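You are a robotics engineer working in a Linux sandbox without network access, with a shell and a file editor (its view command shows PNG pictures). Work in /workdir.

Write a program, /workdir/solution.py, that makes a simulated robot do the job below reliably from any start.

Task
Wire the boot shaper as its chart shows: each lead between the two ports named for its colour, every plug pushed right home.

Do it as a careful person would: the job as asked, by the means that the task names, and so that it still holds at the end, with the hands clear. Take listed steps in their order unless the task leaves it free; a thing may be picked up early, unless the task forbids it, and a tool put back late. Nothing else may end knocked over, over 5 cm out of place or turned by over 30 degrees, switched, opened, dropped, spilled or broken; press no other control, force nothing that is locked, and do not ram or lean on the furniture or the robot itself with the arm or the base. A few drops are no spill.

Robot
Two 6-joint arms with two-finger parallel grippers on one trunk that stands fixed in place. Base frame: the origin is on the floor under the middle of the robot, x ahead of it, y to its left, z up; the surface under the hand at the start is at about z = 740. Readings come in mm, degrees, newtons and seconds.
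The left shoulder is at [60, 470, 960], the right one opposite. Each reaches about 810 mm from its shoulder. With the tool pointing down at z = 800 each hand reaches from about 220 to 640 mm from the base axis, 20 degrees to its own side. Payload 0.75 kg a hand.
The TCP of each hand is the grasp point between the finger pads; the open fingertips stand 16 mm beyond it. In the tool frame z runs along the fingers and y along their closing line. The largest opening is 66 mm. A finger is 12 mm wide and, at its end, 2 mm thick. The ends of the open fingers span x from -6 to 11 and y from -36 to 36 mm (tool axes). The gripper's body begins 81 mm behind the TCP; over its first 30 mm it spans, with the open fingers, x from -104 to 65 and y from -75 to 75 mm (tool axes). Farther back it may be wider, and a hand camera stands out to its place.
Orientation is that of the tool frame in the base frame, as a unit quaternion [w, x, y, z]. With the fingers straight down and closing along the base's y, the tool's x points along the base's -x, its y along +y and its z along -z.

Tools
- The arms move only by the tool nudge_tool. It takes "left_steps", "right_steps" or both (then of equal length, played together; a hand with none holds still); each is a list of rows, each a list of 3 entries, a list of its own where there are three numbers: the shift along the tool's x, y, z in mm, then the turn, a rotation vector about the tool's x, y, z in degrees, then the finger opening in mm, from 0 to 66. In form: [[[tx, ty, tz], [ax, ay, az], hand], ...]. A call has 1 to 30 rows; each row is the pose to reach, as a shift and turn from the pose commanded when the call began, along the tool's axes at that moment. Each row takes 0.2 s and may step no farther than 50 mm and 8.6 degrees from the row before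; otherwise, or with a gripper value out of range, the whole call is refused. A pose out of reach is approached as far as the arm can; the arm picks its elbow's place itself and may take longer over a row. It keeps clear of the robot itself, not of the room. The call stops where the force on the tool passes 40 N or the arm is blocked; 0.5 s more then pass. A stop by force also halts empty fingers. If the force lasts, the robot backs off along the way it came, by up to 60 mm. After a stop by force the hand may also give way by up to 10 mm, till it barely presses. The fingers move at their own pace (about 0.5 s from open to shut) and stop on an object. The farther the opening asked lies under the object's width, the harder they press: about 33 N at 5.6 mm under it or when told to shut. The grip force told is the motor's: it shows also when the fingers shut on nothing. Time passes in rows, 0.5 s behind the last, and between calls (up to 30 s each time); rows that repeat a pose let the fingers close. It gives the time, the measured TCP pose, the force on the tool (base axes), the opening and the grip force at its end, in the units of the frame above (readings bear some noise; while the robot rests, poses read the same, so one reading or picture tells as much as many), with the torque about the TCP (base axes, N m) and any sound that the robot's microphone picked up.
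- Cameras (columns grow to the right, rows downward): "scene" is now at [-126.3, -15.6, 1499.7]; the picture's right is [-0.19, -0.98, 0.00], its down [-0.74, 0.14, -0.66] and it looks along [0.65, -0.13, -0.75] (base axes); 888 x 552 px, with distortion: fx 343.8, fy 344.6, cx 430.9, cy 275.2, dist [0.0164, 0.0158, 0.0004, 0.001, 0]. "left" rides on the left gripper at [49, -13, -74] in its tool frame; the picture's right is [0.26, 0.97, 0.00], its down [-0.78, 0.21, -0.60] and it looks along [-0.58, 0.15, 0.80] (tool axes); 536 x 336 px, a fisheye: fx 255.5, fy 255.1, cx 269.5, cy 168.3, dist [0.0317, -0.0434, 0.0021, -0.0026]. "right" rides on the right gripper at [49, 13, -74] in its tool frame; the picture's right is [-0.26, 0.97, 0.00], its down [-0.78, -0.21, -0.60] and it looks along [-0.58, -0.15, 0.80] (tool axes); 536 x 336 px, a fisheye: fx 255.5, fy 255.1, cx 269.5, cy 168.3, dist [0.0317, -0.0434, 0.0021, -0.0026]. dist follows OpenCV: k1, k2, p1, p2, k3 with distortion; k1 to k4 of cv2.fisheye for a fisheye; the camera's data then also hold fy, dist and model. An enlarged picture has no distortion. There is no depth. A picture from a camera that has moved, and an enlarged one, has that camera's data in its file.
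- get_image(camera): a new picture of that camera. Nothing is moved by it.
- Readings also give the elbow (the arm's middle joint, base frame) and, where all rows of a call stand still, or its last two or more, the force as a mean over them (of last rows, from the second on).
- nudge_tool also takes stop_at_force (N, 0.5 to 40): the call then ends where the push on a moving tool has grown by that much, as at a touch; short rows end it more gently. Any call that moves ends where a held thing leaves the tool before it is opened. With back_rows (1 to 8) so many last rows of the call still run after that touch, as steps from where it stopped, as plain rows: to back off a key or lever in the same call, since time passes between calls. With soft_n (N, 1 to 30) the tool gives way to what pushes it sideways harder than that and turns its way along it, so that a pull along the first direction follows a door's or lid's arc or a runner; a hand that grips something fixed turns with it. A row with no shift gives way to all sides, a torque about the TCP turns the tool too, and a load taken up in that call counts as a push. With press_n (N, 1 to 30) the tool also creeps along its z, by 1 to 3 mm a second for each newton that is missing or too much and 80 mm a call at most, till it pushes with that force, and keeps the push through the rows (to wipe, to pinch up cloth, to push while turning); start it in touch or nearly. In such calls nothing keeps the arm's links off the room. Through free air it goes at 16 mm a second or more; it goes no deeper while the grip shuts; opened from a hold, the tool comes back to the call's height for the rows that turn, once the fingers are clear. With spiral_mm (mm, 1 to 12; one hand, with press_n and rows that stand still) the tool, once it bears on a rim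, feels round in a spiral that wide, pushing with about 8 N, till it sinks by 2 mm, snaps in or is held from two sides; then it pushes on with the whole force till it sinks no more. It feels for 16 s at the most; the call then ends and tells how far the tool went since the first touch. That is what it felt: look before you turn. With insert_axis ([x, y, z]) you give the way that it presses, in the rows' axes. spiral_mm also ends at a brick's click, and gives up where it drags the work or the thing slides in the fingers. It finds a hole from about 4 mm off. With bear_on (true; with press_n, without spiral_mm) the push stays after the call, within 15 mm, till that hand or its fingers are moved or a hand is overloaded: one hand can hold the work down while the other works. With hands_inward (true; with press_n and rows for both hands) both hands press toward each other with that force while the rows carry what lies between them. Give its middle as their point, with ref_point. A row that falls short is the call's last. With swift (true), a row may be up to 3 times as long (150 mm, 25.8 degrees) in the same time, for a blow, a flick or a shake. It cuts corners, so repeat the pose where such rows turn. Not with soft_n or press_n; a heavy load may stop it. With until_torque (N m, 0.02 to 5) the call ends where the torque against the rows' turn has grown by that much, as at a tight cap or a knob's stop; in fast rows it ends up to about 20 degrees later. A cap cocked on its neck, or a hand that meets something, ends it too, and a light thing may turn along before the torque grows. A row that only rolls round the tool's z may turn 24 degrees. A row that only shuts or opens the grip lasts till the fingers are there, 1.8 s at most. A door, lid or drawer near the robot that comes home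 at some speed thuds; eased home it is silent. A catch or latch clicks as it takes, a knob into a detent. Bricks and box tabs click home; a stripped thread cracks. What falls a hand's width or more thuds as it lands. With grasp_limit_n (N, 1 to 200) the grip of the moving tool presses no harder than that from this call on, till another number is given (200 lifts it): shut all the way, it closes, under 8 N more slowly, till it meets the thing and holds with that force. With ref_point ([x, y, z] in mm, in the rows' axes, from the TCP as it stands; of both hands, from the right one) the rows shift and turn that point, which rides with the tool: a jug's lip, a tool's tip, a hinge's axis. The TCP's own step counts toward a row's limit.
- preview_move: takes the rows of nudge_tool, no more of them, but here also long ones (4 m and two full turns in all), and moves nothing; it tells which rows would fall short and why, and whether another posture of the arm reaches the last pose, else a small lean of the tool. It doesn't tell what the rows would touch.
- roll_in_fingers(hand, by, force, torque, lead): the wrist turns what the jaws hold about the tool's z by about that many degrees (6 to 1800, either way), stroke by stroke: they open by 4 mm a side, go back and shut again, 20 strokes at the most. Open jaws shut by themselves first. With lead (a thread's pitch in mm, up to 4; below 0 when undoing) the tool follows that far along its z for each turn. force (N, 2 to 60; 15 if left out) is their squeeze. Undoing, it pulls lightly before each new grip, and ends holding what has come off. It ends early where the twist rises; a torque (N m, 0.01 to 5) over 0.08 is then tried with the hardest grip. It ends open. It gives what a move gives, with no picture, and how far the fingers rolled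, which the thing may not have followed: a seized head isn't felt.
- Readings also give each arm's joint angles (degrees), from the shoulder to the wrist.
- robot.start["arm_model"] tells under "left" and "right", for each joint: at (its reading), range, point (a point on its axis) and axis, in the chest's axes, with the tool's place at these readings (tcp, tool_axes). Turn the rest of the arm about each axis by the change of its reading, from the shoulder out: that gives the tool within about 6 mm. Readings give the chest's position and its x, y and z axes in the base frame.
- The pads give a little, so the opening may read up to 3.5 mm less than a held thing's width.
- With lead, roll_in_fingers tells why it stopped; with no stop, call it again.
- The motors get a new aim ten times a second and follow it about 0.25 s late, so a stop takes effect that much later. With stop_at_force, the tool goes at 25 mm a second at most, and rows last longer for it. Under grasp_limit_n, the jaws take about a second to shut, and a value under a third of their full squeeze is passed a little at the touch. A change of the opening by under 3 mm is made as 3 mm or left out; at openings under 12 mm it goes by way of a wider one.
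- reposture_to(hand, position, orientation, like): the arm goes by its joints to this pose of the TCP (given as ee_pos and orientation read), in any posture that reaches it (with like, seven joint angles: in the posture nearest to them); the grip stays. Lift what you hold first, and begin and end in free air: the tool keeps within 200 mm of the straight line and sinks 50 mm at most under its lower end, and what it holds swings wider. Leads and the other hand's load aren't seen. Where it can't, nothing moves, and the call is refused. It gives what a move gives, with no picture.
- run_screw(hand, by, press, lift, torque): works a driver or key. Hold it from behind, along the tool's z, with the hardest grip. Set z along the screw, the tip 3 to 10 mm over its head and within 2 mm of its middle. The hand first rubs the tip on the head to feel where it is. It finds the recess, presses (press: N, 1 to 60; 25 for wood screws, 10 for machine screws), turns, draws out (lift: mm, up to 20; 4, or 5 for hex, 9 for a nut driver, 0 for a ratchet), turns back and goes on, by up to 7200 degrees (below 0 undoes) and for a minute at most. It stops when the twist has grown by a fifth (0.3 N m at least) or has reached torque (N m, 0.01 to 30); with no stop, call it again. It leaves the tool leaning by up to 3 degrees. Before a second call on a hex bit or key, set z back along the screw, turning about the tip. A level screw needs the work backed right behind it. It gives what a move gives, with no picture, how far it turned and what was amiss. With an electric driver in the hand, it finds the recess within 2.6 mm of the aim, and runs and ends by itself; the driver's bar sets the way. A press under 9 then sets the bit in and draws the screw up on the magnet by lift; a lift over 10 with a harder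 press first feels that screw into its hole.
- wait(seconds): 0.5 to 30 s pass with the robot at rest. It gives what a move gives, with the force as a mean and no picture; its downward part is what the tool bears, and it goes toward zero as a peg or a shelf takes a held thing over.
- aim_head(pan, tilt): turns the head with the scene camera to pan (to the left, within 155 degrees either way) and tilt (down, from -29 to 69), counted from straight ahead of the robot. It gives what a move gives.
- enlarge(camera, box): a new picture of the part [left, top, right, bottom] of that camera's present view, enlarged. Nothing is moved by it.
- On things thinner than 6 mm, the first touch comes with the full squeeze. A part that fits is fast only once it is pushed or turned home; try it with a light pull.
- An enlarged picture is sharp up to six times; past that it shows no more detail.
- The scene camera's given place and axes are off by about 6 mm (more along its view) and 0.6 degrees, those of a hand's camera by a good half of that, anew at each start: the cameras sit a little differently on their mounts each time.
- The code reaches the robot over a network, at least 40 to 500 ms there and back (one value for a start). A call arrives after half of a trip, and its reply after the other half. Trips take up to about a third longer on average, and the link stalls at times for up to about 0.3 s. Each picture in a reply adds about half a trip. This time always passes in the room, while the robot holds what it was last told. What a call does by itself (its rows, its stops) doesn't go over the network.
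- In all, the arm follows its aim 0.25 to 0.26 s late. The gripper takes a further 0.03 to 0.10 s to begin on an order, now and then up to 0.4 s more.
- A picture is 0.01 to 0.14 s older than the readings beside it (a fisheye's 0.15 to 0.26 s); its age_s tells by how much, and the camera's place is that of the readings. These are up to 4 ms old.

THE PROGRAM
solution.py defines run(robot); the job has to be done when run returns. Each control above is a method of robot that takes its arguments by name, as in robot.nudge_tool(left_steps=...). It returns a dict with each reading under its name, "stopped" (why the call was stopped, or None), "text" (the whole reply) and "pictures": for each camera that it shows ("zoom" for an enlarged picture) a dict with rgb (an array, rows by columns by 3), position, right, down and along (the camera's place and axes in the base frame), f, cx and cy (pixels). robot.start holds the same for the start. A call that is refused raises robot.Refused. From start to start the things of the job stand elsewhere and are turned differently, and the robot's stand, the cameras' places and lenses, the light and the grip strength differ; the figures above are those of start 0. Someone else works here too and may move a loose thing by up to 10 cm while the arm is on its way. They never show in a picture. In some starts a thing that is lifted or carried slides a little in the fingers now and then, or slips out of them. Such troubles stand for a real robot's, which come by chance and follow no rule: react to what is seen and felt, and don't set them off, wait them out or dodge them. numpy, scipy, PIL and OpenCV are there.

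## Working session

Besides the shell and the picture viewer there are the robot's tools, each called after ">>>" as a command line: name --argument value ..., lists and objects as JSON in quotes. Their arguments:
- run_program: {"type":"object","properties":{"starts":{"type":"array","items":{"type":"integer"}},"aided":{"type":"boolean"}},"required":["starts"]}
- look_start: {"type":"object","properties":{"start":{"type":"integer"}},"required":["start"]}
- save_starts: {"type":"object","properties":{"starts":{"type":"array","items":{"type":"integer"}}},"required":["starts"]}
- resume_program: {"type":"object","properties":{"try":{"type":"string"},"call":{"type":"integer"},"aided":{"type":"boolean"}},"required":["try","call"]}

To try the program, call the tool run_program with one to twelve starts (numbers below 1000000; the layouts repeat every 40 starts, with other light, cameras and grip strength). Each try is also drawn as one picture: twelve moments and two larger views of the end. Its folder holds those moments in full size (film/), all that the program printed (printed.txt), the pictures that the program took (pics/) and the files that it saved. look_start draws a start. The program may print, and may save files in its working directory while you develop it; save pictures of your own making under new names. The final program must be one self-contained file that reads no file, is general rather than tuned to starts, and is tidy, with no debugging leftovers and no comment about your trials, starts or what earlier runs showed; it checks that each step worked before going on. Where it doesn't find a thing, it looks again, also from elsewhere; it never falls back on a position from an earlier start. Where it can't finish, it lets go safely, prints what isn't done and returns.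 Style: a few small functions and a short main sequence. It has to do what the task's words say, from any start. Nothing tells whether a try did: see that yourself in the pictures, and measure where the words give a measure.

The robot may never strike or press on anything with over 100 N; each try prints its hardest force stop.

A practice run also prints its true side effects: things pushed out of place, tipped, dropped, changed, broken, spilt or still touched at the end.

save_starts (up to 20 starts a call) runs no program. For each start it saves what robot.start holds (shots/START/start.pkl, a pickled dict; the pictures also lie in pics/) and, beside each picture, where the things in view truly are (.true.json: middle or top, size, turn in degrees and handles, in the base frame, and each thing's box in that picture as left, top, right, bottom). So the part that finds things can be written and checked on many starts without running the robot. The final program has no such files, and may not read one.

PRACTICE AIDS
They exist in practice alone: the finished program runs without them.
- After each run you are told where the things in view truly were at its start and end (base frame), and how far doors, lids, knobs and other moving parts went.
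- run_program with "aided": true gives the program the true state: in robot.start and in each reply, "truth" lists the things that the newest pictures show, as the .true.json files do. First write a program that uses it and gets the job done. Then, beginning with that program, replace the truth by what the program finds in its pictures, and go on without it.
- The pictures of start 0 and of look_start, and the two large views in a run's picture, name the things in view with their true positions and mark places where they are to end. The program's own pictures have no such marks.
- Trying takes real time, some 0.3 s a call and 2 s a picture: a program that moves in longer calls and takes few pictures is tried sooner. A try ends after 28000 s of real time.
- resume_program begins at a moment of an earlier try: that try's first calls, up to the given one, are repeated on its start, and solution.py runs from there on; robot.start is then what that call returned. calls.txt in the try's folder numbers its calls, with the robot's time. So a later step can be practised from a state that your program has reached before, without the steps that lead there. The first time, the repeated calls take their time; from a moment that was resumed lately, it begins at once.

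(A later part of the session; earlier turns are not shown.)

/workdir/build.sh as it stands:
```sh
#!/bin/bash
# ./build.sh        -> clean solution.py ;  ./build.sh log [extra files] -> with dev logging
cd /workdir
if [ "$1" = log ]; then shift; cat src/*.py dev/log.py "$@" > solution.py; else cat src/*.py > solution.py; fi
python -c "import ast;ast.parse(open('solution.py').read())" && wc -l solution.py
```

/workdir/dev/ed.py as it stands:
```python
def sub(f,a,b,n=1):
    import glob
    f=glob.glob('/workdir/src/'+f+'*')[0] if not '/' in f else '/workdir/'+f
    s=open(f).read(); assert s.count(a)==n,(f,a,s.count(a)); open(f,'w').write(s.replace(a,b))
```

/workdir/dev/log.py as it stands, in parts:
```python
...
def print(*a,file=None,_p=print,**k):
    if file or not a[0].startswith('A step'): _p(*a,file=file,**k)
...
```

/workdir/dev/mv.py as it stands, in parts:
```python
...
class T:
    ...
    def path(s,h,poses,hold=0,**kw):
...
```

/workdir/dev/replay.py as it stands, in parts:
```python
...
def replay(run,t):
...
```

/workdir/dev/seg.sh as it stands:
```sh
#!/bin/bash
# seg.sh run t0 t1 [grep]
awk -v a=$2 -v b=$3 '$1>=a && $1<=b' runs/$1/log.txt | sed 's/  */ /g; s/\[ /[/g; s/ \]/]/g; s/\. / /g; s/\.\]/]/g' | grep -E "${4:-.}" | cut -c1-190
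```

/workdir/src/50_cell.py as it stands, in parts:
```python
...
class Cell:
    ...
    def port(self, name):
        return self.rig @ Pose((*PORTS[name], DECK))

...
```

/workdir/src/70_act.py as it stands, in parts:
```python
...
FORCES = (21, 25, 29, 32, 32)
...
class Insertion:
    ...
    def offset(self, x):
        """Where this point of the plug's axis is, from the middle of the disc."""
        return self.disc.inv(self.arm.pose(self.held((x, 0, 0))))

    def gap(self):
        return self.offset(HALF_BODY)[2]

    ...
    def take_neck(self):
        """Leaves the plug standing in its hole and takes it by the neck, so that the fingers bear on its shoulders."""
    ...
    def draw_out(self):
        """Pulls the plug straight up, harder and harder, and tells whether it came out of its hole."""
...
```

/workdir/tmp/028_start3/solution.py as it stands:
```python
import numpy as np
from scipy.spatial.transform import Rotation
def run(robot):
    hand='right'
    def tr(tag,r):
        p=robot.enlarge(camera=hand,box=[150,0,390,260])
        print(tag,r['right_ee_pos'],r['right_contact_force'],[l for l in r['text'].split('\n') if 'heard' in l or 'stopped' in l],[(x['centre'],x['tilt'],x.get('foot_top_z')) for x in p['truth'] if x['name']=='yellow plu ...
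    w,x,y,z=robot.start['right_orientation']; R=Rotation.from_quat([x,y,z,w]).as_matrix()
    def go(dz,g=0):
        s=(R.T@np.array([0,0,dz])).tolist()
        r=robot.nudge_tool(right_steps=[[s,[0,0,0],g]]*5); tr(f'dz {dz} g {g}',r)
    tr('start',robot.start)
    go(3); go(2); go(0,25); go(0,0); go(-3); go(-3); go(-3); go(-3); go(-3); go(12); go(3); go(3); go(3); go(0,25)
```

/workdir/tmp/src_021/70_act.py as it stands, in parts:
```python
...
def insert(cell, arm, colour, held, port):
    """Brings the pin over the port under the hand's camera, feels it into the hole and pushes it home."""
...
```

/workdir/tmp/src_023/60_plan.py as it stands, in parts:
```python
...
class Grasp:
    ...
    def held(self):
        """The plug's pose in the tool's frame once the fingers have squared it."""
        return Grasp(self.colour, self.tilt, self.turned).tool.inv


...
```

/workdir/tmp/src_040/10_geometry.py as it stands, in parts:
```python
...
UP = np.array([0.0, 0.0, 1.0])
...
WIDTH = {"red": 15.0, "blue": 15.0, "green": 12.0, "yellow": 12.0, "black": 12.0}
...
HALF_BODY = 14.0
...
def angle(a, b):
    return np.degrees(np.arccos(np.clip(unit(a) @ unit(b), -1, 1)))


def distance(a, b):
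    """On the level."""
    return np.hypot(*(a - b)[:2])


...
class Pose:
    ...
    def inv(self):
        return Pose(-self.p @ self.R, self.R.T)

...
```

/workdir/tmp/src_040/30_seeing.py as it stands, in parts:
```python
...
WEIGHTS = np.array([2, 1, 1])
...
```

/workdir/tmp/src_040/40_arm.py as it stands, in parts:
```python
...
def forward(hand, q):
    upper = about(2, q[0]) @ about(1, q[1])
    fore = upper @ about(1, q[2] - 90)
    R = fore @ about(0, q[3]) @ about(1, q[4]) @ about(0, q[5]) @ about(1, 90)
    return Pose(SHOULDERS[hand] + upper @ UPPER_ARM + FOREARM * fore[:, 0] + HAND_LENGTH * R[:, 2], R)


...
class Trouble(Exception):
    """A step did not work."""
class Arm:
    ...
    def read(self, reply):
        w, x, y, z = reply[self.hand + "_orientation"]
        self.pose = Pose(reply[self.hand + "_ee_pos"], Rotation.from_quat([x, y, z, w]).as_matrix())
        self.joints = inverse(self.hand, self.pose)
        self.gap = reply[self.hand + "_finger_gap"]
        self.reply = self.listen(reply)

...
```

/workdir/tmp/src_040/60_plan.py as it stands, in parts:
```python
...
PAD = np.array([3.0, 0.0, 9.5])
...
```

```bash
cd /workdir; cp -r src tmp/src_041; python - <<'E'
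import sys; sys.path.insert(0,'dev')
from ed import sub
sub('40','''JOINT_STIFFNESS =''','''JOINT_SAG = np.array([(-0.8, 0.8), (-2.5, 0), (-1.3, 0.6), (-1.2, 1.2), (-1, 1), (-1, 1)])
JOINT_STIFFNESS =''')
sub('40','''(route[-1] - self.joints), -2.5, 2.5)''','''(route[-1] - self.joints), *JOINT_SAG.T)''')
sub('70','''        self.standing = self.azimuth = self.proud = self.error = None
''','''        self.standing = self.azimuth = self.proud = self.error = self.force = None
''')
sub('70','''    def see_hold(self):
''','''    def handy(self):
        """Whether the plug lies in the fingers so that they can put it into a port."""
        along, _, above = self.held.inv(PAD)
        return 33 < angle(self.held.R[:, 0], UP) < 72 and along < 8 and -10 < above < 7.5

    def see_hold(self):
''')
sub('70','''        along, _, above = self.held.inv(PAD)
        square = rating @ WEIGHTS > 2.2 and arm.gap < WIDTH[self.colour] + 0.8
        return square and 33 < angle(self.held.R[:, 0], UP) < 72 and along < 8 and -10 < above < 7.5
''','''        return rating @ WEIGHTS > 2.2 and arm.gap < WIDTH[self.colour] + 0.8 and self.handy()
''')
sub('70','''            if np.linalg.norm((self.offset(HALF_BODY + self.pin) - shift @ self.disc.R)[:2]) < 1.3:
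                break
        return shift
''','''            miss = distance(self.offset(HALF_BODY + self.pin), shift @ self.disc.R)
            if miss < 1.3:
                break
        if miss > 6:
            raise Trouble(f"the pin cannot be brought over {self.port}")
        return shift
''')
sub('70','''        arm, down = self.arm, -self.disc.R[:, 2]
''','''        arm, down, self.force = self.arm, -self.disc.R[:, 2], force
''')
E
sed -n '/def drive_home/,/def run/p' src/70*
python - <<'E'
exec(open('/workdir/dev/replay.py').read())
worst=0
for q in ([-41,42,91,94,33,-119],[51,52,68,-62,27,83],[-43,36,119,-113,53,155],[-20,55,60,0,70,0]):
    q=np.array(q,float); t=np.array([0,-1.4,-.3,0,0,0])
    print(max(np.linalg.norm(forward('left',q+np.array(s)-t).p-forward('left',q).p) for s in product(*JOINT_SAG)))
E
```

```text
    def drive_home(self):
        """Enters the plug and seats it. If it jams it is taken by the neck; if it stops just short, it is tried anew,
        unless its own cable is in the way."""
        for again in (False, True, True, True):
            if self.gap() < self.pin - 2 and (self.gap() > 4 or not self.draw_out()):
                self.take_neck()
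            elif again and self.fouled:
                break
            else:
                if again:
                    self.sweep()
                if not self.enter():
                    continue
            self.seat()
            if self.home():
                self.done = True
                return
        if not self.arm.snapped:
            self.draw_out()
        raise Trouble(f"the plug did not go right home in {self.port}")

    def unplug(self):
        """Takes the plug where it was left and draws it out. If it won't come it is pushed home again."""
        arm, self.held = self.arm, Grasp(self.colour, rear=0).tool.inv
        arm.opening, arm.snapped = WIDTH[self.colour] + 16, True
        self.cell.travel(arm, self.tool(0) @ Pose((0, 0, -BACK)))
        arm.glide(self.tool(0), step=8, free=False)
        arm.grip(0)
        self.check_grip()
        self.look(2.5)
        self.done = False
        if not self.draw_out():
            self.drive_home()
            raise Trouble(f"the plug will not come out of {self.port}")

    def run(self):
26.324645417893343
29.187114332611703
24.010859234110207
24.19157264250409
```

```bash
cd /workdir; python - <<'E'
import sys; sys.path.insert(0,'dev')
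from ed import sub
sub('70','''        self.standing = self.azimuth = self.proud = self.error = self.force = None
        self.done = self.fouled = False
''','''        self.standing = self.azimuth = self.proud = self.error = None
        self.done, self.fouled, self.force = False, False, 0
''')
sub('70','''        """Enters the plug and seats it. If it jams it is taken by the neck; if it stops just short, it is tried anew,
        unless its own cable is in the way."""
        for again in (False, True, True, True):
            if self.gap() < self.pin - 2 and (self.gap() > 4 or not self.draw_out()):
                self.take_neck()
            elif again and self.fouled:
''','''        """Enters the plug and seats it.

        If it jams or the fingers slide, it is taken by the neck. If it stops just short under a firm push, it is drawn
        out and tried anew, unless its own cable is in the way.
        """
        for again in (False, True, True, True):
            pinching = self.gap() < 4 and (self.arm.snapped or self.force > FORCES[0])
            if self.gap() < self.pin - 2 and not (pinching and self.draw_out()):
                self.take_neck()
            elif again and (self.fouled or not self.handy()):
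''')
E
awk 'length>120' src/*.py; dev/seg.sh 041_start81 255 560 | cut -c1-190 | grep -v "hardest press of base, trunk or arm so far: [0-9]* N$" | grep -v conf
```

```text
 262.2 covered {'LEFT FORM PROBE': 'red', 'START': 'green'} green WAY red
 262.2 SURVEY v029 red (540,229,748 y-84 p0) | true [582, 162, 789]t0 [540, 226, 751]t76
 262.2 PLAN left (540,229,748 y-84 p0) t90/0 c26 -> (385,153,748 y-179 p0) 
 273.2 sight v030 (540,231,752 y-74 p-7) d [-0.2 1.4 4.5] [100 99 99]
 276.6 sight v031 (541,233,750 y-73 p-5) d [0.9 1.7 -2.1] [100 99 98]
 281.5 move 3 [540.6 235.1 766.9] err [0.2 -3.4 5] rot [-0.6 -0.2 -0.1] sag [0.1 -1.3 -0.3 -0 -0 -0.2] touch
 287.0 down [543.3 232.9 760.3] err [2.9 -5.6 -0.6] F [-6.6, 0.1, 13.6] dt 7.3 g 38.9
 288.5 grip 0 200 -> 21.1 30.6 [542.6 231.3 761]
 288.5 RECOVER Trouble('the fingers closed to 21.1 mm')
 289.9 grip 28 200 -> 28.3 1.2 [543.7 231.3 760.4]
 292.3 move 5 [542.9 236.8 809.7] err [0.3 4.6 -5.7] rot [0.5 0.4 0.2] sag [0.1 -1.3 -0.3 -0 -0 -0.2] touch
 292.3 TROUBLE Trouble('the fingers closed to 21.1 mm')
 300.1 covered {'LEFT FORM PROBE': 'red', 'START': 'green'} green WAY red
 300.1 SURVEY v032 red (539,230,748 y-72 p0) | true [582, 162, 789]t1 [544, 227, 748]t90
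 300.1 PLAN left (539,230,748 y-72 p0) t72/0r-24 c40 -> (386,155,748 y-179 p-0) 
 311.8 sight v033 (545,235,747 y-70 p-2) d [6.2 4.6 -0.1] [86 93 96]
 315.3 sight v034 (544,236,750 y-70 p3) d [-1.3 0.9 2.6] [89 98 97]
 322.7 down [551.1 214.8 763.6] err [1 -3.9 2.8] F [-8.1, 1.7, 6.9] dt 4.3 g 14.9
 324.3 grip 0 200 -> 4.8 30.1 [550.4 214.9 762.4]
 326.1 move 3 [546.3 222.8 798.2] err [-1.9 2 -8.2] rot [0.3 0.9 -0.2] sag [0 -1.9 -0.4 0.1 -0.1 -0.1] 
 329.7 ! stopped in row 11 (left hand): F passed its limit at 40 N 
 329.7 RECOVER Trouble('the left arm was held up')
 332.5 ! stopped in row 6 (left hand): F passed its limit at 51 N 
 334.1 ! heard: thud
 334.1 grip 28 200 -> 28.3 1.1 [493.6 202.1 872.8]
 336.2 move 5 [485.3 210.9 918.2] err [-5.3 -5 -7.8] rot [0.6 1.8 -1.6] sag [0 -1.9 -0.4 0.1 -0.1 -0.1] touch
 336.2 TROUBLE Trouble('the left arm was held up')
 342.4 covered {'START': 'green'} green 
 342.4 SURVEY v035 green (458,14,746 y-156 p0) | true [582, 106, 797]t0 [455, 16, 748]t83
 342.4 PLAN left (458,14,746 y-156 p0) t90/0 c22 -> (408,185,747 y-115 p10) LEFT FORM PROBE
 352.0 sight v036 (459,9,748 y-152 p-20) d [0.6 -5 2.5] [99 97 99]
 355.1 sight v037 (458,11,748 y-157 p1) d [-1 2.6 -0.2] [100 99 99]
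 363.6 down [464.4 14.7 762] err [2.1 -1.3 -0.6] F [-12.1, 12.3, 5.2] dt 5.7 g 25.2
 365.1 grip 0 200 -> 11.3 29.5 [464.5 14.8 761.8]
 366.9 move 3 [461.6 24 795.3] err [-0.8 4.3 -10.8] rot [0.5 0.9 0.5] sag [-0.1 -2.1 -0.6 -0.1 0.2 0.2] 
 368.7 ! stopped in row 4 (left hand): F passed its limit at 40 N 
 368.7 RECOVER Trouble('the left arm was held up')
 370.5 ! stopped in row 4 (left hand): F passed its limit at 40 N 
 371.9 grip 25 200 -> 25.2 0.0 [448.3 40.5 802.3]
 374.1 move 5 [442.4 48.6 848.9] err [-2.5 -3.2 -7.1] rot [0.2 0.1 -0.3] sag [-0.1 -2.1 -0.6 -0.1 0.2 0.2] touch
 374.1 TROUBLE Trouble('the left arm was held up')
 381.4 covered {'START': 'green'} green 
 381.4 SURVEY v038 green (508,56,746 y-150 p-0) | true [582, 106, 797]t1 [511, 60, 755]t57
 381.4 PLAN left (508,56,746 y-150 p-0) t90/0 c43 -> (408,184,747 y-115 p10) LEFT FORM PROBE
 391.3 sight v039 (511,54,764 y-151 p-45) d [2.4 -2.6 18.4] [99 100 96]
 394.3 sight v040 (512,55,764 y-151 p-3) d [0.7 1.1 -0.3] [100 100 95]
 407.1 down [516.5 59.3 762.5] err [1.9 -0.8 -15.9] F [-0.6, 0.1, 7.6] dt 10.0 g 29.8
 408.7 grip 0 200 -> 11.0 30.3 [516 59.4 761.5]
 417.9 grip 0 4 -> 12.0 5.7 [426.9 209.8 774.3]
 424.4 down [414.3 187.6 751.4] err [-1.9 -6.6 -3.8] F [1.2, -0.6, 4.3] dt 6.5 g 12.0
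 425.7 grip 0 200 -> 11.3 30.0 [414.3 187.6 751.5]
 427.5 held v041 True pad [-2.4 -0.1 -9.1] tilt 55 rot [2 0 0] [99 100 100] gap 11.0
 435.6 port v042 LEFT FORM PROBE off [-10.8 -9.1 -5] exp [-6.9 -1.1 -1.8] -11:3.52 -9:3.75 -9:3.76 -6:3.74 50:2.79
 435.6 SEEK [88, 83, 83, 83]
 435.6 look v043 pad [-3.4 0.7 -8.7] tilt 57 rot [2 -2 0] [99 85 100] disc d [-3.2 1.5 2] 88 tip [-109 37.7] gap 68.1 pr 68.1 lean [11 1] tz []
 441.5 SEEK [11, 41, 38, 43]
 441.5 look v044 pad [-3.3 0.3 -8.7] tilt 57 rot [2 -2 0] [90 100 98] disc d [3 9.2 -2.1] 43 tip [-12.9 -9.8] gap 26.6 pr 26.6 lean [0 2] tz [(822, 1)]
 441.5 RECOVER Trouble('the plug or the port is not to be seen')
 454.5 grip 0 4 -> 12.0 5.2 [420.7 211.9 772.9]
 460.8 down [411.3 190.5 751.6] err [-1.8 -5.2 -3.6] F [-1.4, 1.0, 6.5] dt 6.3 g 12.0
 462.3 grip 25 200 -> 23.8 0.0 [409.2 191.3 751.7]
 464.5 TROUBLE Trouble('the plug or the port is not to be seen')
 470.3 ! heard: thud
 471.3 SURVEY v045 green (426,188,746 y126 p0) | true [582, 106, 797]t0 [426, 195, 746]t90
 471.3 PLAN left (426,188,746 y126 p0) t72/0 c0 -> (386,153,747 y-120 p10) LEFT FORM PROBE
 480.6 sight v046 (426,186,742 y121 p-11) d [-0.7 -2.1 -3.9] [100 98 98]
 483.7 sight v047 (421,183,745 y128 p6) d [-4.9 -3.3 2.9] [99 87 97]
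 492.2 down [426.7 175.7 754.1] err [0.5 0.1 -3.3] F [-1.8, 2.6, 8.9] dt 5.7 g 25.0
 493.7 grip 0 200 -> 11.3 29.9 [425.5 174.2 754.3]
 505.2 grip 0 4 -> 12.0 4.5 [397.2 174.3 772.3]
 511.5 down [383.2 152.8 751.6] err [-3.2 -6 -3.6] F [-0.4, 0.3, 6.5] dt 6.3 g 12.0
 512.8 grip 0 200 -> 11.3 30.6 [383.2 152.8 751.6]
 514.6 held v048 True pad [-6 0.1 1.2] tilt 55 rot [2 0 0] [100 100 100] gap 11.3
 522.5 port v049 LEFT FORM PROBE off [-10.1 -7.4 -4.6] exp [-6.9 -1.1 -1.8] -60:2.04 -7:3.77 -7:3.77 -4:3.76 53:2.81
 522.5 look v050 pad [-6.2 1.1 2] tilt 59 rot [2 -4 0] [86 92 100] disc d [-1.1 1.1 0.4] 90 tip [-100.2 35.3] gap 65.9 pr 65.9 lean [13 1] tz []
 527.8 SEEK [16, 47, 29, 45]
 527.8 look v051 pad [-6 0.5 2.2] tilt 59 rot [2 -4 0] [98 86 90] disc d [25.6 21.9 -29.3] 47 tip [-36 -25.7] gap 53.4 pr 53.4 lean [0 1] tz [(822, 2)]
 527.8 RECOVER Trouble('the plug or the port is not to be seen')
 540.6 grip 0 4 -> 12.0 4.9 [400.4 182.1 771.9]
 546.9 down [392.1 158.6 751.7] err [0.2 -5.6 -3.5] F [-7.8, 1.8, 6.2] dt 6.3 g 12.0
 548.4 grip 25 200 -> 24.2 0.1 [390.5 159.6 751.9]
 550.6 TROUBLE Trouble('the plug or the port is not to be seen')
 557.4 SURVEY v052 green (393,180,746 y132 p0) | true [582, 106, 797]t0 [391, 187, 746]t90
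 557.4 PLAN left (393,180,746 y132 p0) t72/0 c0 -> (452,275,747 y52 p10) LEFT FORM PROBE
```

```bash
cd /workdir; ./build.sh log
```

```text
1844 solution.py
```

>>> run_program --starts '[69,84,85,86,87,89,90,91,93,94,95,96]' --aided true

```text
start 69: the program ran to its end; ended at 1290 s after 670 calls; force stops 5, the hardest at 45 N; side effects: none; picture: runs/042_start69/film.png
truly, at the start (base frame, mm): red lead middle [392.0, 309.0, 743.0]; red plug middle [369.0, 466.0, 747.0], turned -71.0 degrees; red plug middle [317.0, 174.0, 747.0], turned -136.0 degrees; green lead middle [402.0, -183.0, 757.0]; green plug middle [351.0, -46.0, 746.0], turned -61.0 degrees; green plug middle [380.0, -324.0, 746.0], turned -59.0 degrees; black lead middle [337.0, 399.0, 743.0]; black plug middle [297.0, 555.0, 746.0], turned 73.0 degrees; black plug middle [289.0, 275.0, 746.0], turned -170.0 degrees; yellow lead middle [242.0, -160.0, 743.0]; yellow plug middle [204.0, -17.0, 746.0], turned -18.0 degrees; yellow plug middle [187.0, -297.0, 746.0], turned -174.0 degrees; blue lead middle [407.0, -216.0, 744.0]; blue plug middle [393.0, -51.0, 747.0], turned 177.0 degrees; blue plug middle [482.0, -333.0, 747.0], turned -173.0 degrees
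truly, at the end (base frame, mm): red lead middle [460.0, 263.0, 851.0]; red plug middle [482.0, 162.0, 789.0], turned 0.0 degrees; red plug middle [479.0, 340.0, 789.0], turned -61.0 degrees; green lead middle [464.0, 175.0, 823.0]; green plug middle [479.0, 284.0, 797.0], turned 95.0 degrees; green plug middle [482.0, 106.0, 797.0], turned -142.0 degrees; black lead middle [413.0, 57.0, 812.0]; black plug middle [482.0, 50.0, 797.0], turned 0.0 degrees; black plug middle [294.0, 50.0, 797.0], turned -104.0 degrees; yellow lead middle [477.0, -109.0, 834.0]; yellow plug middle [479.0, -184.0, 797.0], turned -1.0 degrees; yellow plug middle [482.0, -6.0, 797.0], turned 8.0 degrees; blue lead middle [492.0, -137.0, 835.0]; blue plug middle [482.0, -62.0, 789.0], turned -88.0 degrees; blue plug middle [479.0, -240.0, 789.0], turned -180.0 degrees; spares box lid flap middle [372.0, -627.0, 741.0], turned to 0.0 degrees (shut 90.0, open 0.0)
truly, parts that move: spares box lid flap turns from 90 (shut) to 0 (open) degrees: 0 at the start, 0 to 0 on the way, 0 at the end; spares box left lid wing turns from 90 (shut) to 0 (open) degrees: 0 at the start, 0 to 0 on the way, 0 at the end; spares box lid turns from 90 (shut) to 0 (open) degrees: 0 at the start, 0 to 0 on the way, 0 at the end

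start 84: the program ran to its end; ended at 490 s after 226 calls; force stops 7, the hardest at 40 N; side effects: green lead b is still touched; green lead is still touched; picture: runs/042_start84/film.png
truly, at the start (base frame, mm): red lead middle [493.0, 268.0, 743.0]; red plug middle [416.0, 393.0, 747.0], turned -32.0 degrees; red plug middle [505.0, 111.0, 747.0], turned -100.0 degrees; green lead middle [402.0, -261.0, 744.0]; green plug middle [368.0, -117.0, 746.0], turned -173.0 degrees; green plug middle [343.0, -396.0, 746.0], turned -165.0 degrees; black lead middle [363.0, 196.0, 743.0]; black plug middle [339.0, 343.0, 746.0], turned -26.0 degrees; black plug middle [287.0, 68.0, 746.0], turned -175.0 degrees; yellow lead middle [358.0, -346.0, 743.0]; yellow plug middle [316.0, -205.0, 746.0], turned -12.0 degrees; yellow plug middle [307.0, -485.0, 746.0], turned -177.0 degrees; blue lead middle [521.0, -176.0, 743.0]; blue plug middle [493.0, -21.0, 747.0], turned -76.0 degrees; blue plug middle [530.0, -314.0, 747.0], turned -103.0 degrees
truly, at the end (base frame, mm): red lead middle [560.0, 224.0, 808.0]; red plug middle [464.0, 332.0, 750.0], turned 19.0 degrees; red plug middle [582.0, 112.0, 789.0], turned 177.0 degrees; green lead middle [474.0, 157.0, 912.0]; green plug middle [578.0, 60.0, 799.0], turned 64.0 degrees; green plug middle [404.0, 212.0, 989.0], turned 29.0 degrees; black lead middle [363.0, 196.0, 743.0]; black plug middle [339.0, 343.0, 746.0], turned -26.0 degrees; black plug middle [287.0, 68.0, 746.0], turned -175.0 degrees; yellow lead middle [358.0, -346.0, 743.0]; yellow plug middle [316.0, -205.0, 746.0], turned -24.0 degrees; yellow plug middle [307.0, -485.0, 746.0], turned 166.0 degrees; blue lead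 middle [520.0, -174.0, 743.0]; blue plug middle [494.0, -17.0, 747.0], turned -143.0 degrees; blue plug middle [530.0, -314.0, 747.0], turned -64.0 degrees; spares box lid flap middle [472.0, -677.0, 741.0], turned to 0.0 degrees (shut 90.0, open 0.0)
truly, parts that move: spares box lid flap turns from 90 (shut) to 0 (open) degrees: 0 at the start, 0 to 0 on the way, 0 at the end
Not done: the red lead is not home in LEFT FORM HEAT.
Not done: the blue lead is not home in RIGHT FORM HEAT.
Not done: the blue lead is not home in HEAT R.
Not done: the yellow lead is not home in RIGHT FORM PROBE.
Not done: the yellow lead is not home in PROBE R.
Not done: the green lead is not home in LEFT FORM PROBE.
Not done: the black lead is not home in START SWITCH OUT.
Not done: the black lead is not home in START.
CRASH _S['cell']; c.clear()
                  ~~~~~~~^^
  File "solution.py", line 762, in clear
    self.park(arm)
    ~~~~~~~~~^^^^^
  File "solution.py", line 756, in park
    self.travel(arm, pose)
    ~~~~~~~~~~~^^^^^^^^^^^
  File "solution.py", line 750, in travel
    arm.follow(routes[min(routes, key=cost)], step=45.0)
    ~~~~~~~~~~^^^^^^^^^^^^^^^^^^^^^^^^^^^^^^^^^^^^^^^^^^
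  File "solution.py", line 1735, in g
    try: r=f(*a,**k)
           ~^^^^^^^^
  File "solution.py", line 592, in follow
    raise Trouble(f"the {self.hand} arm was held up")
<run_path>.Trouble: the left arm was held up

start 85: the program ran to its end; ended at 1380 s after 679 calls; force stops 1, the hardest at 40 N; side effects: none; picture: runs/042_start85/film.png
truly, at the start (base frame, mm): red lead middle [425.0, 297.0, 744.0]; red plug middle [458.0, 447.0, 747.0], turned -154.0 degrees; red plug middle [481.0, 152.0, 747.0], turned -9.0 degrees; green lead middle [359.0, -86.0, 743.0]; green plug middle [283.0, 40.0, 746.0], turned -1.0 degrees; green plug middle [345.0, -233.0, 746.0], turned -159.0 degrees; black lead middle [351.0, 402.0, 743.0]; black plug middle [298.0, 541.0, 746.0], turned -14.0 degrees; black plug middle [303.0, 261.0, 746.0], turned -164.0 degrees; yellow lead middle [295.0, -87.0, 743.0]; yellow plug middle [228.0, 44.0, 746.0], turned -6.0 degrees; yellow plug middle [270.0, -233.0, 746.0], turned -162.0 degrees; blue lead middle [455.0, -132.0, 745.0]; blue plug middle [431.0, 19.0, 747.0], turned 162.0 degrees; blue plug middle [451.0, -277.0, 747.0], turned -79.0 degrees
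truly, at the end (base frame, mm): red lead middle [529.0, 306.0, 820.0]; red plug middle [532.0, 212.0, 789.0], turned 5.0 degrees; red plug middle [529.0, 390.0, 789.0], turned 150.0 degrees; green lead middle [524.0, 272.0, 815.0]; green plug middle [529.0, 334.0, 797.0], turned 16.0 degrees; green plug middle [532.0, 156.0, 797.0], turned 0.0 degrees; black lead middle [470.0, 104.0, 816.0]; black plug middle [532.0, 100.0, 797.0], turned -1.0 degrees; black plug middle [344.0, 100.0, 797.0], turned -101.0 degrees; yellow lead middle [566.0, -42.0, 868.0]; yellow plug middle [532.0, 43.0, 798.0], turned 37.0 degrees; yellow plug middle [529.0, -134.0, 797.0], turned 176.0 degrees; blue lead middle [515.0, -90.0, 848.0]; blue plug middle [529.0, -190.0, 789.0], turned 180.0 degrees; blue plug middle [532.0, -12.0, 789.0], turned -159.0 degrees; spares box lid flap middle [422.0, -577.0, 741.0], turned to 0.0 degrees (shut 90.0, open 0.0)
truly, parts that move: spares box lid flap turns from 90 (shut) to 0 (open) degrees: 0 at the start, 0 to 0 on the way, 0 at the end

start 86: the program ran to its end; ended at 1236 s after 600 calls; force stops 4, the hardest at 42 N; side effects: none; picture: runs/042_start86/film.png
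truly, at the start (base frame, mm): red lead middle [510.0, 397.0, 743.0]; red plug middle [475.0, 541.0, 747.0], turned -38.0 degrees; red plug middle [455.0, 246.0, 747.0], turned -93.0 degrees; green lead middle [499.0, -184.0, 749.0]; green plug middle [460.0, -39.0, 746.0], turned -95.0 degrees; green plug middle [461.0, -319.0, 746.0], turned -49.0 degrees; black lead middle [334.0, 339.0, 743.0]; black plug middle [295.0, 483.0, 746.0], turned -20.0 degrees; black plug middle [272.0, 204.0, 746.0], turned -169.0 degrees; yellow lead middle [383.0, -86.0, 743.0]; yellow plug middle [457.0, 40.0, 746.0], turned 163.0 degrees; yellow plug middle [391.0, -232.0, 746.0], turned -8.0 degrees; blue lead middle [474.0, -269.0, 747.0]; blue plug middle [455.0, -125.0, 747.0], turned -131.0 degrees; blue plug middle [572.0, -397.0, 747.0], turned 47.0 degrees
truly, at the end (base frame, mm): red lead middle [579.0, 268.0, 872.0]; red plug middle [582.0, 162.0, 789.0], turned -2.0 degrees; red plug middle [579.0, 340.0, 789.0], turned 141.0 degrees; green lead middle [608.0, 188.0, 869.0]; green plug middle [579.0, 284.0, 797.0], turned -77.0 degrees; green plug middle [582.0, 106.0, 797.0], turned 177.0 degrees; black lead middle [499.0, 94.0, 846.0]; black plug middle [394.0, 50.0, 797.0], turned -1.0 degrees; black plug middle [582.0, 50.0, 797.0], turned 165.0 degrees; yellow lead middle [597.0, -109.0, 832.0]; yellow plug middle [582.0, -6.0, 797.0], turned 26.0 degrees; yellow plug middle [579.0, -184.0, 797.0], turned 93.0 degrees; blue lead middle [576.0, -137.0, 852.0]; blue plug middle [579.0, -240.0, 789.0], turned 0.0 degrees; blue plug middle [582.0, -62.0, 789.0], turned -165.0 degrees; spares box lid flap middle [472.0, -627.0, 741.0], turned to 0.0 degrees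 (shut 90.0, open 0.0)
truly, parts that move: spares box lid flap turns from 90 (shut) to 0 (open) degrees: 0 at the start, 0 to 0 on the way, 0 at the end

start 87: the program ran to its end; ended at 1293 s after 657 calls; force stops 0; side effects: none; picture: runs/042_start87/film.png
truly, at the start (base frame, mm): red lead middle [508.0, 384.0, 750.0]; red plug middle [562.0, 528.0, 747.0], turned -125.0 degrees; red plug middle [456.0, 252.0, 747.0], turned -117.0 degrees; green lead middle [402.0, -144.0, 744.0]; green plug middle [373.0, 1.0, 746.0], turned -166.0 degrees; green plug middle [339.0, -277.0, 746.0], turned 179.0 degrees; black lead middle [436.0, 282.0, 743.0]; black plug middle [330.0, 386.0, 746.0], turned 12.0 degrees; black plug middle [451.0, 134.0, 746.0], turned -142.0 degrees; yellow lead middle [382.0, -217.0, 743.0]; yellow plug middle [304.0, -92.0, 746.0], turned 171.0 degrees; yellow plug middle [369.0, -364.0, 746.0], turned -164.0 degrees; blue lead middle [522.0, -74.0, 743.0]; blue plug middle [511.0, 86.0, 747.0], turned -93.0 degrees; blue plug middle [525.0, -210.0, 747.0], turned -106.0 degrees
truly, at the end (base frame, mm): red lead middle [583.0, 301.0, 838.0]; red plug middle [582.0, 212.0, 789.0], turned -3.0 degrees; red plug middle [579.0, 390.0, 789.0], turned -122.0 degrees; green lead middle [567.0, 220.0, 828.0]; green plug middle [582.0, 156.0, 797.0], turned -1.0 degrees; green plug middle [579.0, 334.0, 797.0], turned -171.0 degrees; black lead middle [509.0, 137.0, 827.0]; black plug middle [582.0, 100.0, 797.0], turned -5.0 degrees; black plug middle [394.0, 100.0, 797.0], turned -89.0 degrees; yellow lead middle [588.0, -36.0, 821.0]; yellow plug middle [582.0, 44.0, 797.0], turned 33.0 degrees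; yellow plug middle [579.0, -134.0, 797.0], turned 179.0 degrees; blue lead middle [576.0, -110.0, 842.0]; blue plug middle [582.0, -12.0, 789.0], turned -25.0 degrees; blue plug middle [579.0, -190.0, 789.0], turned -90.0 degrees; spares box lid flap middle [472.0, -577.0, 741.0], turned to 0.0 degrees (shut 90.0, open 0.0)
truly, parts that move: spares box lid flap turns from 90 (shut) to 0 (open) degrees: 0 at the start, 0 to 0 on the way, 0 at the end

start 89: the program ran to its end; ended at 1191 s after 583 calls; force stops 2, the hardest at 62 N; side effects: none; picture: runs/042_start89/film.png
truly, at the start (base frame, mm): red lead middle [442.0, 223.0, 743.0]; red plug middle [396.0, 365.0, 747.0], turned -60.0 degrees; red plug middle [445.0, 73.0, 747.0], turned -56.0 degrees; green lead middle [445.0, -288.0, 743.0]; green plug middle [399.0, -148.0, 746.0], turned -22.0 degrees; green plug middle [401.0, -429.0, 746.0], turned -164.0 degrees; black lead middle [312.0, 175.0, 743.0]; black plug middle [288.0, 322.0, 746.0], turned -26.0 degrees; black plug middle [237.0, 47.0, 746.0], turned -175.0 degrees; yellow lead middle [281.0, -204.0, 743.0]; yellow plug middle [242.0, -61.0, 746.0], turned -15.0 degrees; yellow plug middle [227.0, -341.0, 746.0], turned -177.0 degrees; blue lead middle [390.0, -312.0, 743.0]; blue plug middle [341.0, -165.0, 747.0], turned -56.0 degrees; blue plug middle [347.0, -460.0, 747.0], turned -123.0 degrees
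truly, at the end (base frame, mm): red lead middle [542.0, 149.0, 839.0]; red plug middle [532.0, 62.0, 789.0], turned -3.0 degrees; red plug middle [529.0, 240.0, 789.0], turned 6.0 degrees; green lead middle [511.0, 76.0, 821.0]; green plug middle [529.0, 184.0, 797.0], turned -176.0 degrees; green plug middle [532.0, 6.0, 797.0], turned -159.0 degrees; black lead middle [451.0, -18.0, 869.0]; black plug middle [344.0, -50.0, 797.0], turned 11.0 degrees; black plug middle [532.0, -50.0, 797.0], turned 155.0 degrees; yellow lead middle [539.0, -190.0, 818.0]; yellow plug middle [532.0, -106.0, 797.0], turned -1.0 degrees; yellow plug middle [529.0, -284.0, 797.0], turned 178.0 degrees; blue lead middle [567.0, -268.0, 861.0]; blue plug middle [529.0, -340.0, 789.0], turned 89.0 degrees; blue plug middle [532.0, -162.0, 789.0], turned 180.0 degrees; pressure stud middle [267.0, 631.0, 758.0], turned -90.0 degrees
truly, parts that move: spares box lid flap turns from 90 (shut) to 0 (open) degrees: 0 at the start, 0 to 0 on the way, 0 at the end

start 90: the program ran to its end; ended at 801 s after 453 calls; force stops 0; side effects: none; picture: runs/042_start90/film.png
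truly, at the start (base frame, mm): red lead middle [496.0, 444.0, 743.0]; red plug middle [479.0, 598.0, 747.0], turned -80.0 degrees; red plug middle [490.0, 303.0, 747.0], turned -53.0 degrees; green lead middle [405.0, -141.0, 743.0]; green plug middle [369.0, 3.0, 746.0], turned -18.0 degrees; green plug middle [348.0, -277.0, 746.0], turned -177.0 degrees; black lead middle [351.0, 440.0, 743.0]; black plug middle [295.0, 579.0, 746.0], turned -13.0 degrees; black plug middle [305.0, 299.0, 746.0], turned -163.0 degrees; yellow lead middle [330.0, -83.0, 743.0]; yellow plug middle [295.0, 61.0, 746.0], turned -19.0 degrees; yellow plug middle [273.0, -218.0, 746.0], turned -175.0 degrees; blue lead middle [506.0, -99.0, 747.0]; blue plug middle [456.0, 41.0, 747.0], turned 146.0 degrees; blue plug middle [522.0, -247.0, 747.0], turned -53.0 degrees
truly, at the end (base frame, mm): red lead middle [582.0, 348.0, 840.0]; red plug middle [582.0, 262.0, 789.0], turned -4.0 degrees; red plug middle [579.0, 440.0, 789.0], turned -41.0 degrees; green lead middle [593.0, 288.0, 831.0]; green plug middle [579.0, 384.0, 797.0], turned 15.0 degrees; green plug middle [582.0, 206.0, 797.0], turned 180.0 degrees; black lead middle [513.0, 177.0, 838.0]; black plug middle [394.0, 150.0, 797.0], turned -96.0 degrees; black plug middle [582.0, 150.0, 797.0], turned 179.0 degrees; yellow lead middle [591.0, 17.0, 867.0]; yellow plug middle [582.0, 94.0, 797.0], turned -7.0 degrees; yellow plug middle [579.0, -84.0, 797.0], turned -176.0 degrees; blue lead middle [583.0, -40.0, 867.0]; blue plug middle [579.0, -140.0, 789.0], turned 92.0 degrees; blue plug middle [582.0, 38.0, 789.0], turned -154.0 degrees; spares box left lid wing middle [344.0, -627.0, 741.0], turned to 0.0 degrees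 (shut 90.0, open 0.0)
truly, parts that move: spares box left lid wing turns from 90 (shut) to 0 (open) degrees: 0 at the start, 0 to 0 on the way, 0 at the end; spares box lid flap turns from 90 (shut) to 0 (open) degrees: 0 at the start, 0 to 0 on the way, 0 at the end

start 91: the program ran to its end; ended at 951 s after 538 calls; force stops 5, the hardest at 40 N; side effects: none; picture: runs/042_start91/film.png
truly, at the start (base frame, mm): red lead middle [530.0, 378.0, 755.0]; red plug middle [551.0, 544.0, 747.0], turned 163.0 degrees; red plug middle [486.0, 255.0, 747.0], turned 17.0 degrees; green lead middle [457.0, -228.0, 743.0]; green plug middle [470.0, -81.0, 746.0], turned 27.0 degrees; green plug middle [358.0, -338.0, 746.0], turned -122.0 degrees; black lead middle [456.0, 293.0, 743.0]; black plug middle [462.0, 444.0, 746.0], turned -36.0 degrees; black plug middle [363.0, 182.0, 746.0], turned 175.0 degrees; yellow lead middle [343.0, -271.0, 743.0]; yellow plug middle [287.0, -136.0, 746.0], turned 2.0 degrees; yellow plug middle [308.0, -416.0, 746.0], turned -175.0 degrees; blue lead middle [430.0, -167.0, 746.0]; blue plug middle [521.0, -42.0, 747.0], turned -151.0 degrees; blue plug middle [420.0, -320.0, 747.0], turned -10.0 degrees
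truly, at the end (base frame, mm): red lead middle [587.0, 268.0, 816.0]; red plug middle [582.0, 162.0, 789.0], turned -2.0 degrees; red plug middle [579.0, 340.0, 789.0], turned -130.0 degrees; green lead middle [563.0, 173.0, 845.0]; green plug middle [582.0, 106.0, 797.0], turned -2.0 degrees; green plug middle [579.0, 284.0, 797.0], turned -177.0 degrees; black lead middle [492.0, 15.0, 831.0]; black plug middle [582.0, 50.0, 797.0], turned -18.0 degrees; black plug middle [394.0, 50.0, 797.0], turned 99.0 degrees; yellow lead middle [616.0, -86.0, 860.0]; yellow plug middle [582.0, -6.0, 797.0], turned 25.0 degrees; yellow plug middle [579.0, -184.0, 797.0], turned -179.0 degrees; blue lead middle [582.0, -169.0, 841.0]; blue plug middle [582.0, -62.0, 789.0], turned 12.0 degrees; blue plug middle [579.0, -240.0, 789.0], turned -176.0 degrees; spares box lid flap middle [472.0, -627.0, 741.0], turned to 0.0 degrees (shut 90.0, open 0.0)
truly, parts that move: spares box lid flap turns from 90 (shut) to 0 (open) degrees: 0 at the start, 0 to 0 on the way, 0 at the end

start 93: the program ran to its end; ended at 982 s after 518 calls; force stops 0; side effects: none; picture: runs/042_start93/film.png
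truly, at the start (base frame, mm): red lead middle [371.0, 392.0, 745.0]; red plug middle [463.0, 516.0, 747.0], turned -178.0 degrees; red plug middle [364.0, 237.0, 747.0], turned -23.0 degrees; green lead middle [391.0, -97.0, 743.0]; green plug middle [385.0, 50.0, 746.0], turned -28.0 degrees; green plug middle [308.0, -219.0, 746.0], turned 175.0 degrees; black lead middle [301.0, 400.0, 743.0]; black plug middle [253.0, 541.0, 746.0], turned -15.0 degrees; black plug middle [248.0, 261.0, 746.0], turned -167.0 degrees; yellow lead middle [258.0, -198.0, 743.0]; yellow plug middle [193.0, -67.0, 746.0], turned 1.0 degrees; yellow plug middle [231.0, -344.0, 746.0], turned -163.0 degrees; blue lead middle [359.0, -256.0, 744.0]; blue plug middle [397.0, -106.0, 747.0], turned -163.0 degrees; blue plug middle [403.0, -402.0, 747.0], turned -2.0 degrees
truly, at the end (base frame, mm): red lead middle [469.0, 283.0, 826.0]; red plug middle [482.0, 212.0, 789.0], turned 3.0 degrees; red plug middle [479.0, 390.0, 789.0], turned -167.0 degrees; green lead middle [460.0, 221.0, 823.0]; green plug middle [482.0, 156.0, 797.0], turned 4.0 degrees; green plug middle [479.0, 334.0, 797.0], turned -169.0 degrees; black lead middle [412.0, 135.0, 827.0]; black plug middle [482.0, 100.0, 797.0], turned 3.0 degrees; black plug middle [294.0, 100.0, 798.0], turned -80.0 degrees; yellow lead middle [491.0, -42.0, 819.0]; yellow plug middle [482.0, 44.0, 797.0], turned 23.0 degrees; yellow plug middle [479.0, -134.0, 797.0], turned -179.0 degrees; blue lead middle [496.0, -85.0, 837.0]; blue plug middle [479.0, -190.0, 789.0], turned 4.0 degrees; blue plug middle [482.0, -12.0, 789.0], turned -172.0 degrees; spares box lid flap middle [372.0, -577.0, 741.0], turned to 0.0 degrees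 (shut 90.0, open 0.0)
truly, parts that move: spares box lid flap turns from 90 (shut) to 0 (open) degrees: 0 at the start, 0 to 0 on the way, 0 at the end

start 94: the program ran to its end; ended at 863 s after 501 calls; force stops 0; side effects: none; picture: runs/042_start94/film.png
truly, at the start (base frame, mm): red lead middle [383.0, 346.0, 743.0]; red plug middle [315.0, 486.0, 747.0], turned -52.0 degrees; red plug middle [352.0, 193.0, 747.0], turned -111.0 degrees; green lead middle [362.0, -251.0, 746.0]; green plug middle [333.0, -112.0, 746.0], turned 72.0 degrees; green plug middle [302.0, -390.0, 746.0], turned -175.0 degrees; black lead middle [328.0, 269.0, 743.0]; black plug middle [306.0, 402.0, 746.0], turned -22.0 degrees; black plug middle [256.0, 126.0, 746.0], turned 170.0 degrees; yellow lead middle [298.0, -269.0, 743.0]; yellow plug middle [256.0, -127.0, 746.0], turned -15.0 degrees; yellow plug middle [248.0, -407.0, 746.0], turned -174.0 degrees; blue lead middle [407.0, -191.0, 743.0]; blue plug middle [369.0, -41.0, 747.0], turned -63.0 degrees; blue plug middle [352.0, -336.0, 747.0], turned 83.0 degrees
truly, at the end (base frame, mm): red lead middle [523.0, 229.0, 818.0]; red plug middle [532.0, 162.0, 789.0], turned -1.0 degrees; red plug middle [529.0, 340.0, 789.0], turned -174.0 degrees; green lead middle [570.0, 198.0, 864.0]; green plug middle [529.0, 284.0, 797.0], turned -2.0 degrees; green plug middle [532.0, 106.0, 797.0], turned -179.0 degrees; black lead middle [454.0, 83.0, 826.0]; black plug middle [344.0, 50.0, 797.0], turned -83.0 degrees; black plug middle [532.0, 50.0, 797.0], turned 178.0 degrees; yellow lead middle [512.0, -76.0, 828.0]; yellow plug middle [529.0, -184.0, 797.0], turned -2.0 degrees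; yellow plug middle [532.0, -6.0, 797.0], turned -164.0 degrees; blue lead middle [535.0, -166.0, 858.0]; blue plug middle [532.0, -62.0, 789.0], turned 3.0 degrees; blue plug middle [529.0, -240.0, 789.0], turned 178.0 degrees; spares box lid flap middle [422.0, -627.0, 741.0], turned to 0.0 degrees (shut 90.0, open 0.0)
truly, parts that move: spares box lid flap turns from 90 (shut) to 0 (open) degrees: 0 at the start, 0 to 0 on the way, 0 at the end

start 95: the program ran to its end; ended at 893 s after 506 calls; force stops 0; side effects: none; picture: runs/042_start95/film.png
truly, at the start (base frame, mm): red lead middle [341.0, 210.0, 743.0]; red plug middle [295.0, 359.0, 747.0], turned -65.0 degrees; red plug middle [287.0, 63.0, 747.0], turned -123.0 degrees; green lead middle [401.0, -237.0, 743.0]; green plug middle [362.0, -94.0, 746.0], turned -10.0 degrees; green plug middle [345.0, -374.0, 746.0], turned 175.0 degrees; black lead middle [492.0, 212.0, 743.0]; black plug middle [415.0, 339.0, 746.0], turned -4.0 degrees; black plug middle [470.0, 65.0, 746.0], turned -153.0 degrees; yellow lead middle [440.0, -296.0, 744.0]; yellow plug middle [335.0, -189.0, 746.0], turned 17.0 degrees; yellow plug middle [465.0, -444.0, 746.0], turned 30.0 degrees; blue lead middle [474.0, -264.0, 744.0]; blue plug middle [431.0, -114.0, 747.0], turned -130.0 degrees; blue plug middle [423.0, -409.0, 747.0], turned -155.0 degrees
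truly, at the end (base frame, mm): red lead middle [543.0, 238.0, 823.0]; red plug middle [582.0, 162.0, 789.0], turned -3.0 degrees; red plug middle [579.0, 340.0, 789.0], turned 129.0 degrees; green lead middle [611.0, 181.0, 842.0]; green plug middle [579.0, 284.0, 797.0], turned 3.0 degrees; green plug middle [582.0, 106.0, 797.0], turned 176.0 degrees; black lead middle [511.0, 80.0, 838.0]; black plug middle [394.0, 50.0, 797.0], turned -81.0 degrees; black plug middle [582.0, 50.0, 797.0], turned 167.0 degrees; yellow lead middle [553.0, -73.0, 833.0]; yellow plug middle [579.0, -184.0, 797.0], turned 2.0 degrees; yellow plug middle [582.0, -6.0, 797.0], turned -158.0 degrees; blue lead middle [555.0, -155.0, 848.0]; blue plug middle [579.0, -240.0, 789.0], turned -176.0 degrees; blue plug middle [582.0, -62.0, 789.0], turned -166.0 degrees; spares box lid flap middle [472.0, -627.0, 741.0], turned to 0.0 degrees (shut 90.0, open 0.0)
truly, parts that move: spares box lid flap turns from 90 (shut) to 0 (open) degrees: 0 at the start, 0 to 0 on the way, 0 at the end

start 96: the program ran to its end; ended at 891 s after 458 calls; force stops 0; side effects: none; picture: runs/042_start96/film.png
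truly, at the start (base frame, mm): red lead middle [498.0, 355.0, 767.0]; red plug middle [515.0, 505.0, 747.0], turned 125.0 degrees; red plug middle [423.0, 224.0, 747.0], turned -153.0 degrees; green lead middle [341.0, -221.0, 743.0]; green plug middle [292.0, -82.0, 746.0], turned -13.0 degrees; green plug middle [297.0, -362.0, 746.0], turned -171.0 degrees; black lead middle [402.0, 418.0, 743.0]; black plug middle [346.0, 556.0, 746.0], turned -13.0 degrees; black plug middle [357.0, 277.0, 746.0], turned -162.0 degrees; yellow lead middle [303.0, -227.0, 743.0]; yellow plug middle [261.0, -85.0, 746.0], turned -16.0 degrees; yellow plug middle [253.0, -365.0, 746.0], turned -173.0 degrees; blue lead middle [442.0, -199.0, 743.0]; blue plug middle [387.0, -54.0, 747.0], turned -58.0 degrees; blue plug middle [404.0, -349.0, 747.0], turned -117.0 degrees
truly, at the end (base frame, mm): red lead middle [515.0, 253.0, 858.0]; red plug middle [532.0, 162.0, 789.0], turned -5.0 degrees; red plug middle [529.0, 340.0, 789.0], turned -54.0 degrees; green lead middle [498.0, 175.0, 839.0]; green plug middle [532.0, 106.0, 797.0], turned 177.0 degrees; green plug middle [529.0, 284.0, 797.0], turned 180.0 degrees; black lead middle [428.0, 35.0, 848.0]; black plug middle [532.0, 50.0, 797.0], turned -1.0 degrees; black plug middle [344.0, 50.0, 797.0], turned 1.0 degrees; yellow lead middle [518.0, -128.0, 841.0]; yellow plug middle [529.0, -184.0, 797.0], turned -3.0 degrees; yellow plug middle [532.0, -6.0, 797.0], turned -161.0 degrees; blue lead middle [499.0, -147.0, 839.0]; blue plug middle [529.0, -240.0, 789.0], turned 173.0 degrees; blue plug middle [532.0, -62.0, 789.0], turned -176.0 degrees; spares box lid flap middle [422.0, -627.0, 741.0], turned to 0.0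 degrees (shut 90.0, open 0.0)
truly, parts that move: spares box lid flap turns from 90 (shut) to 0 (open) degrees: 0 at the start, 0 to 0 on the way, 0 at the end
Not done: the green lead is not home in LEFT FORM PROBE.
```

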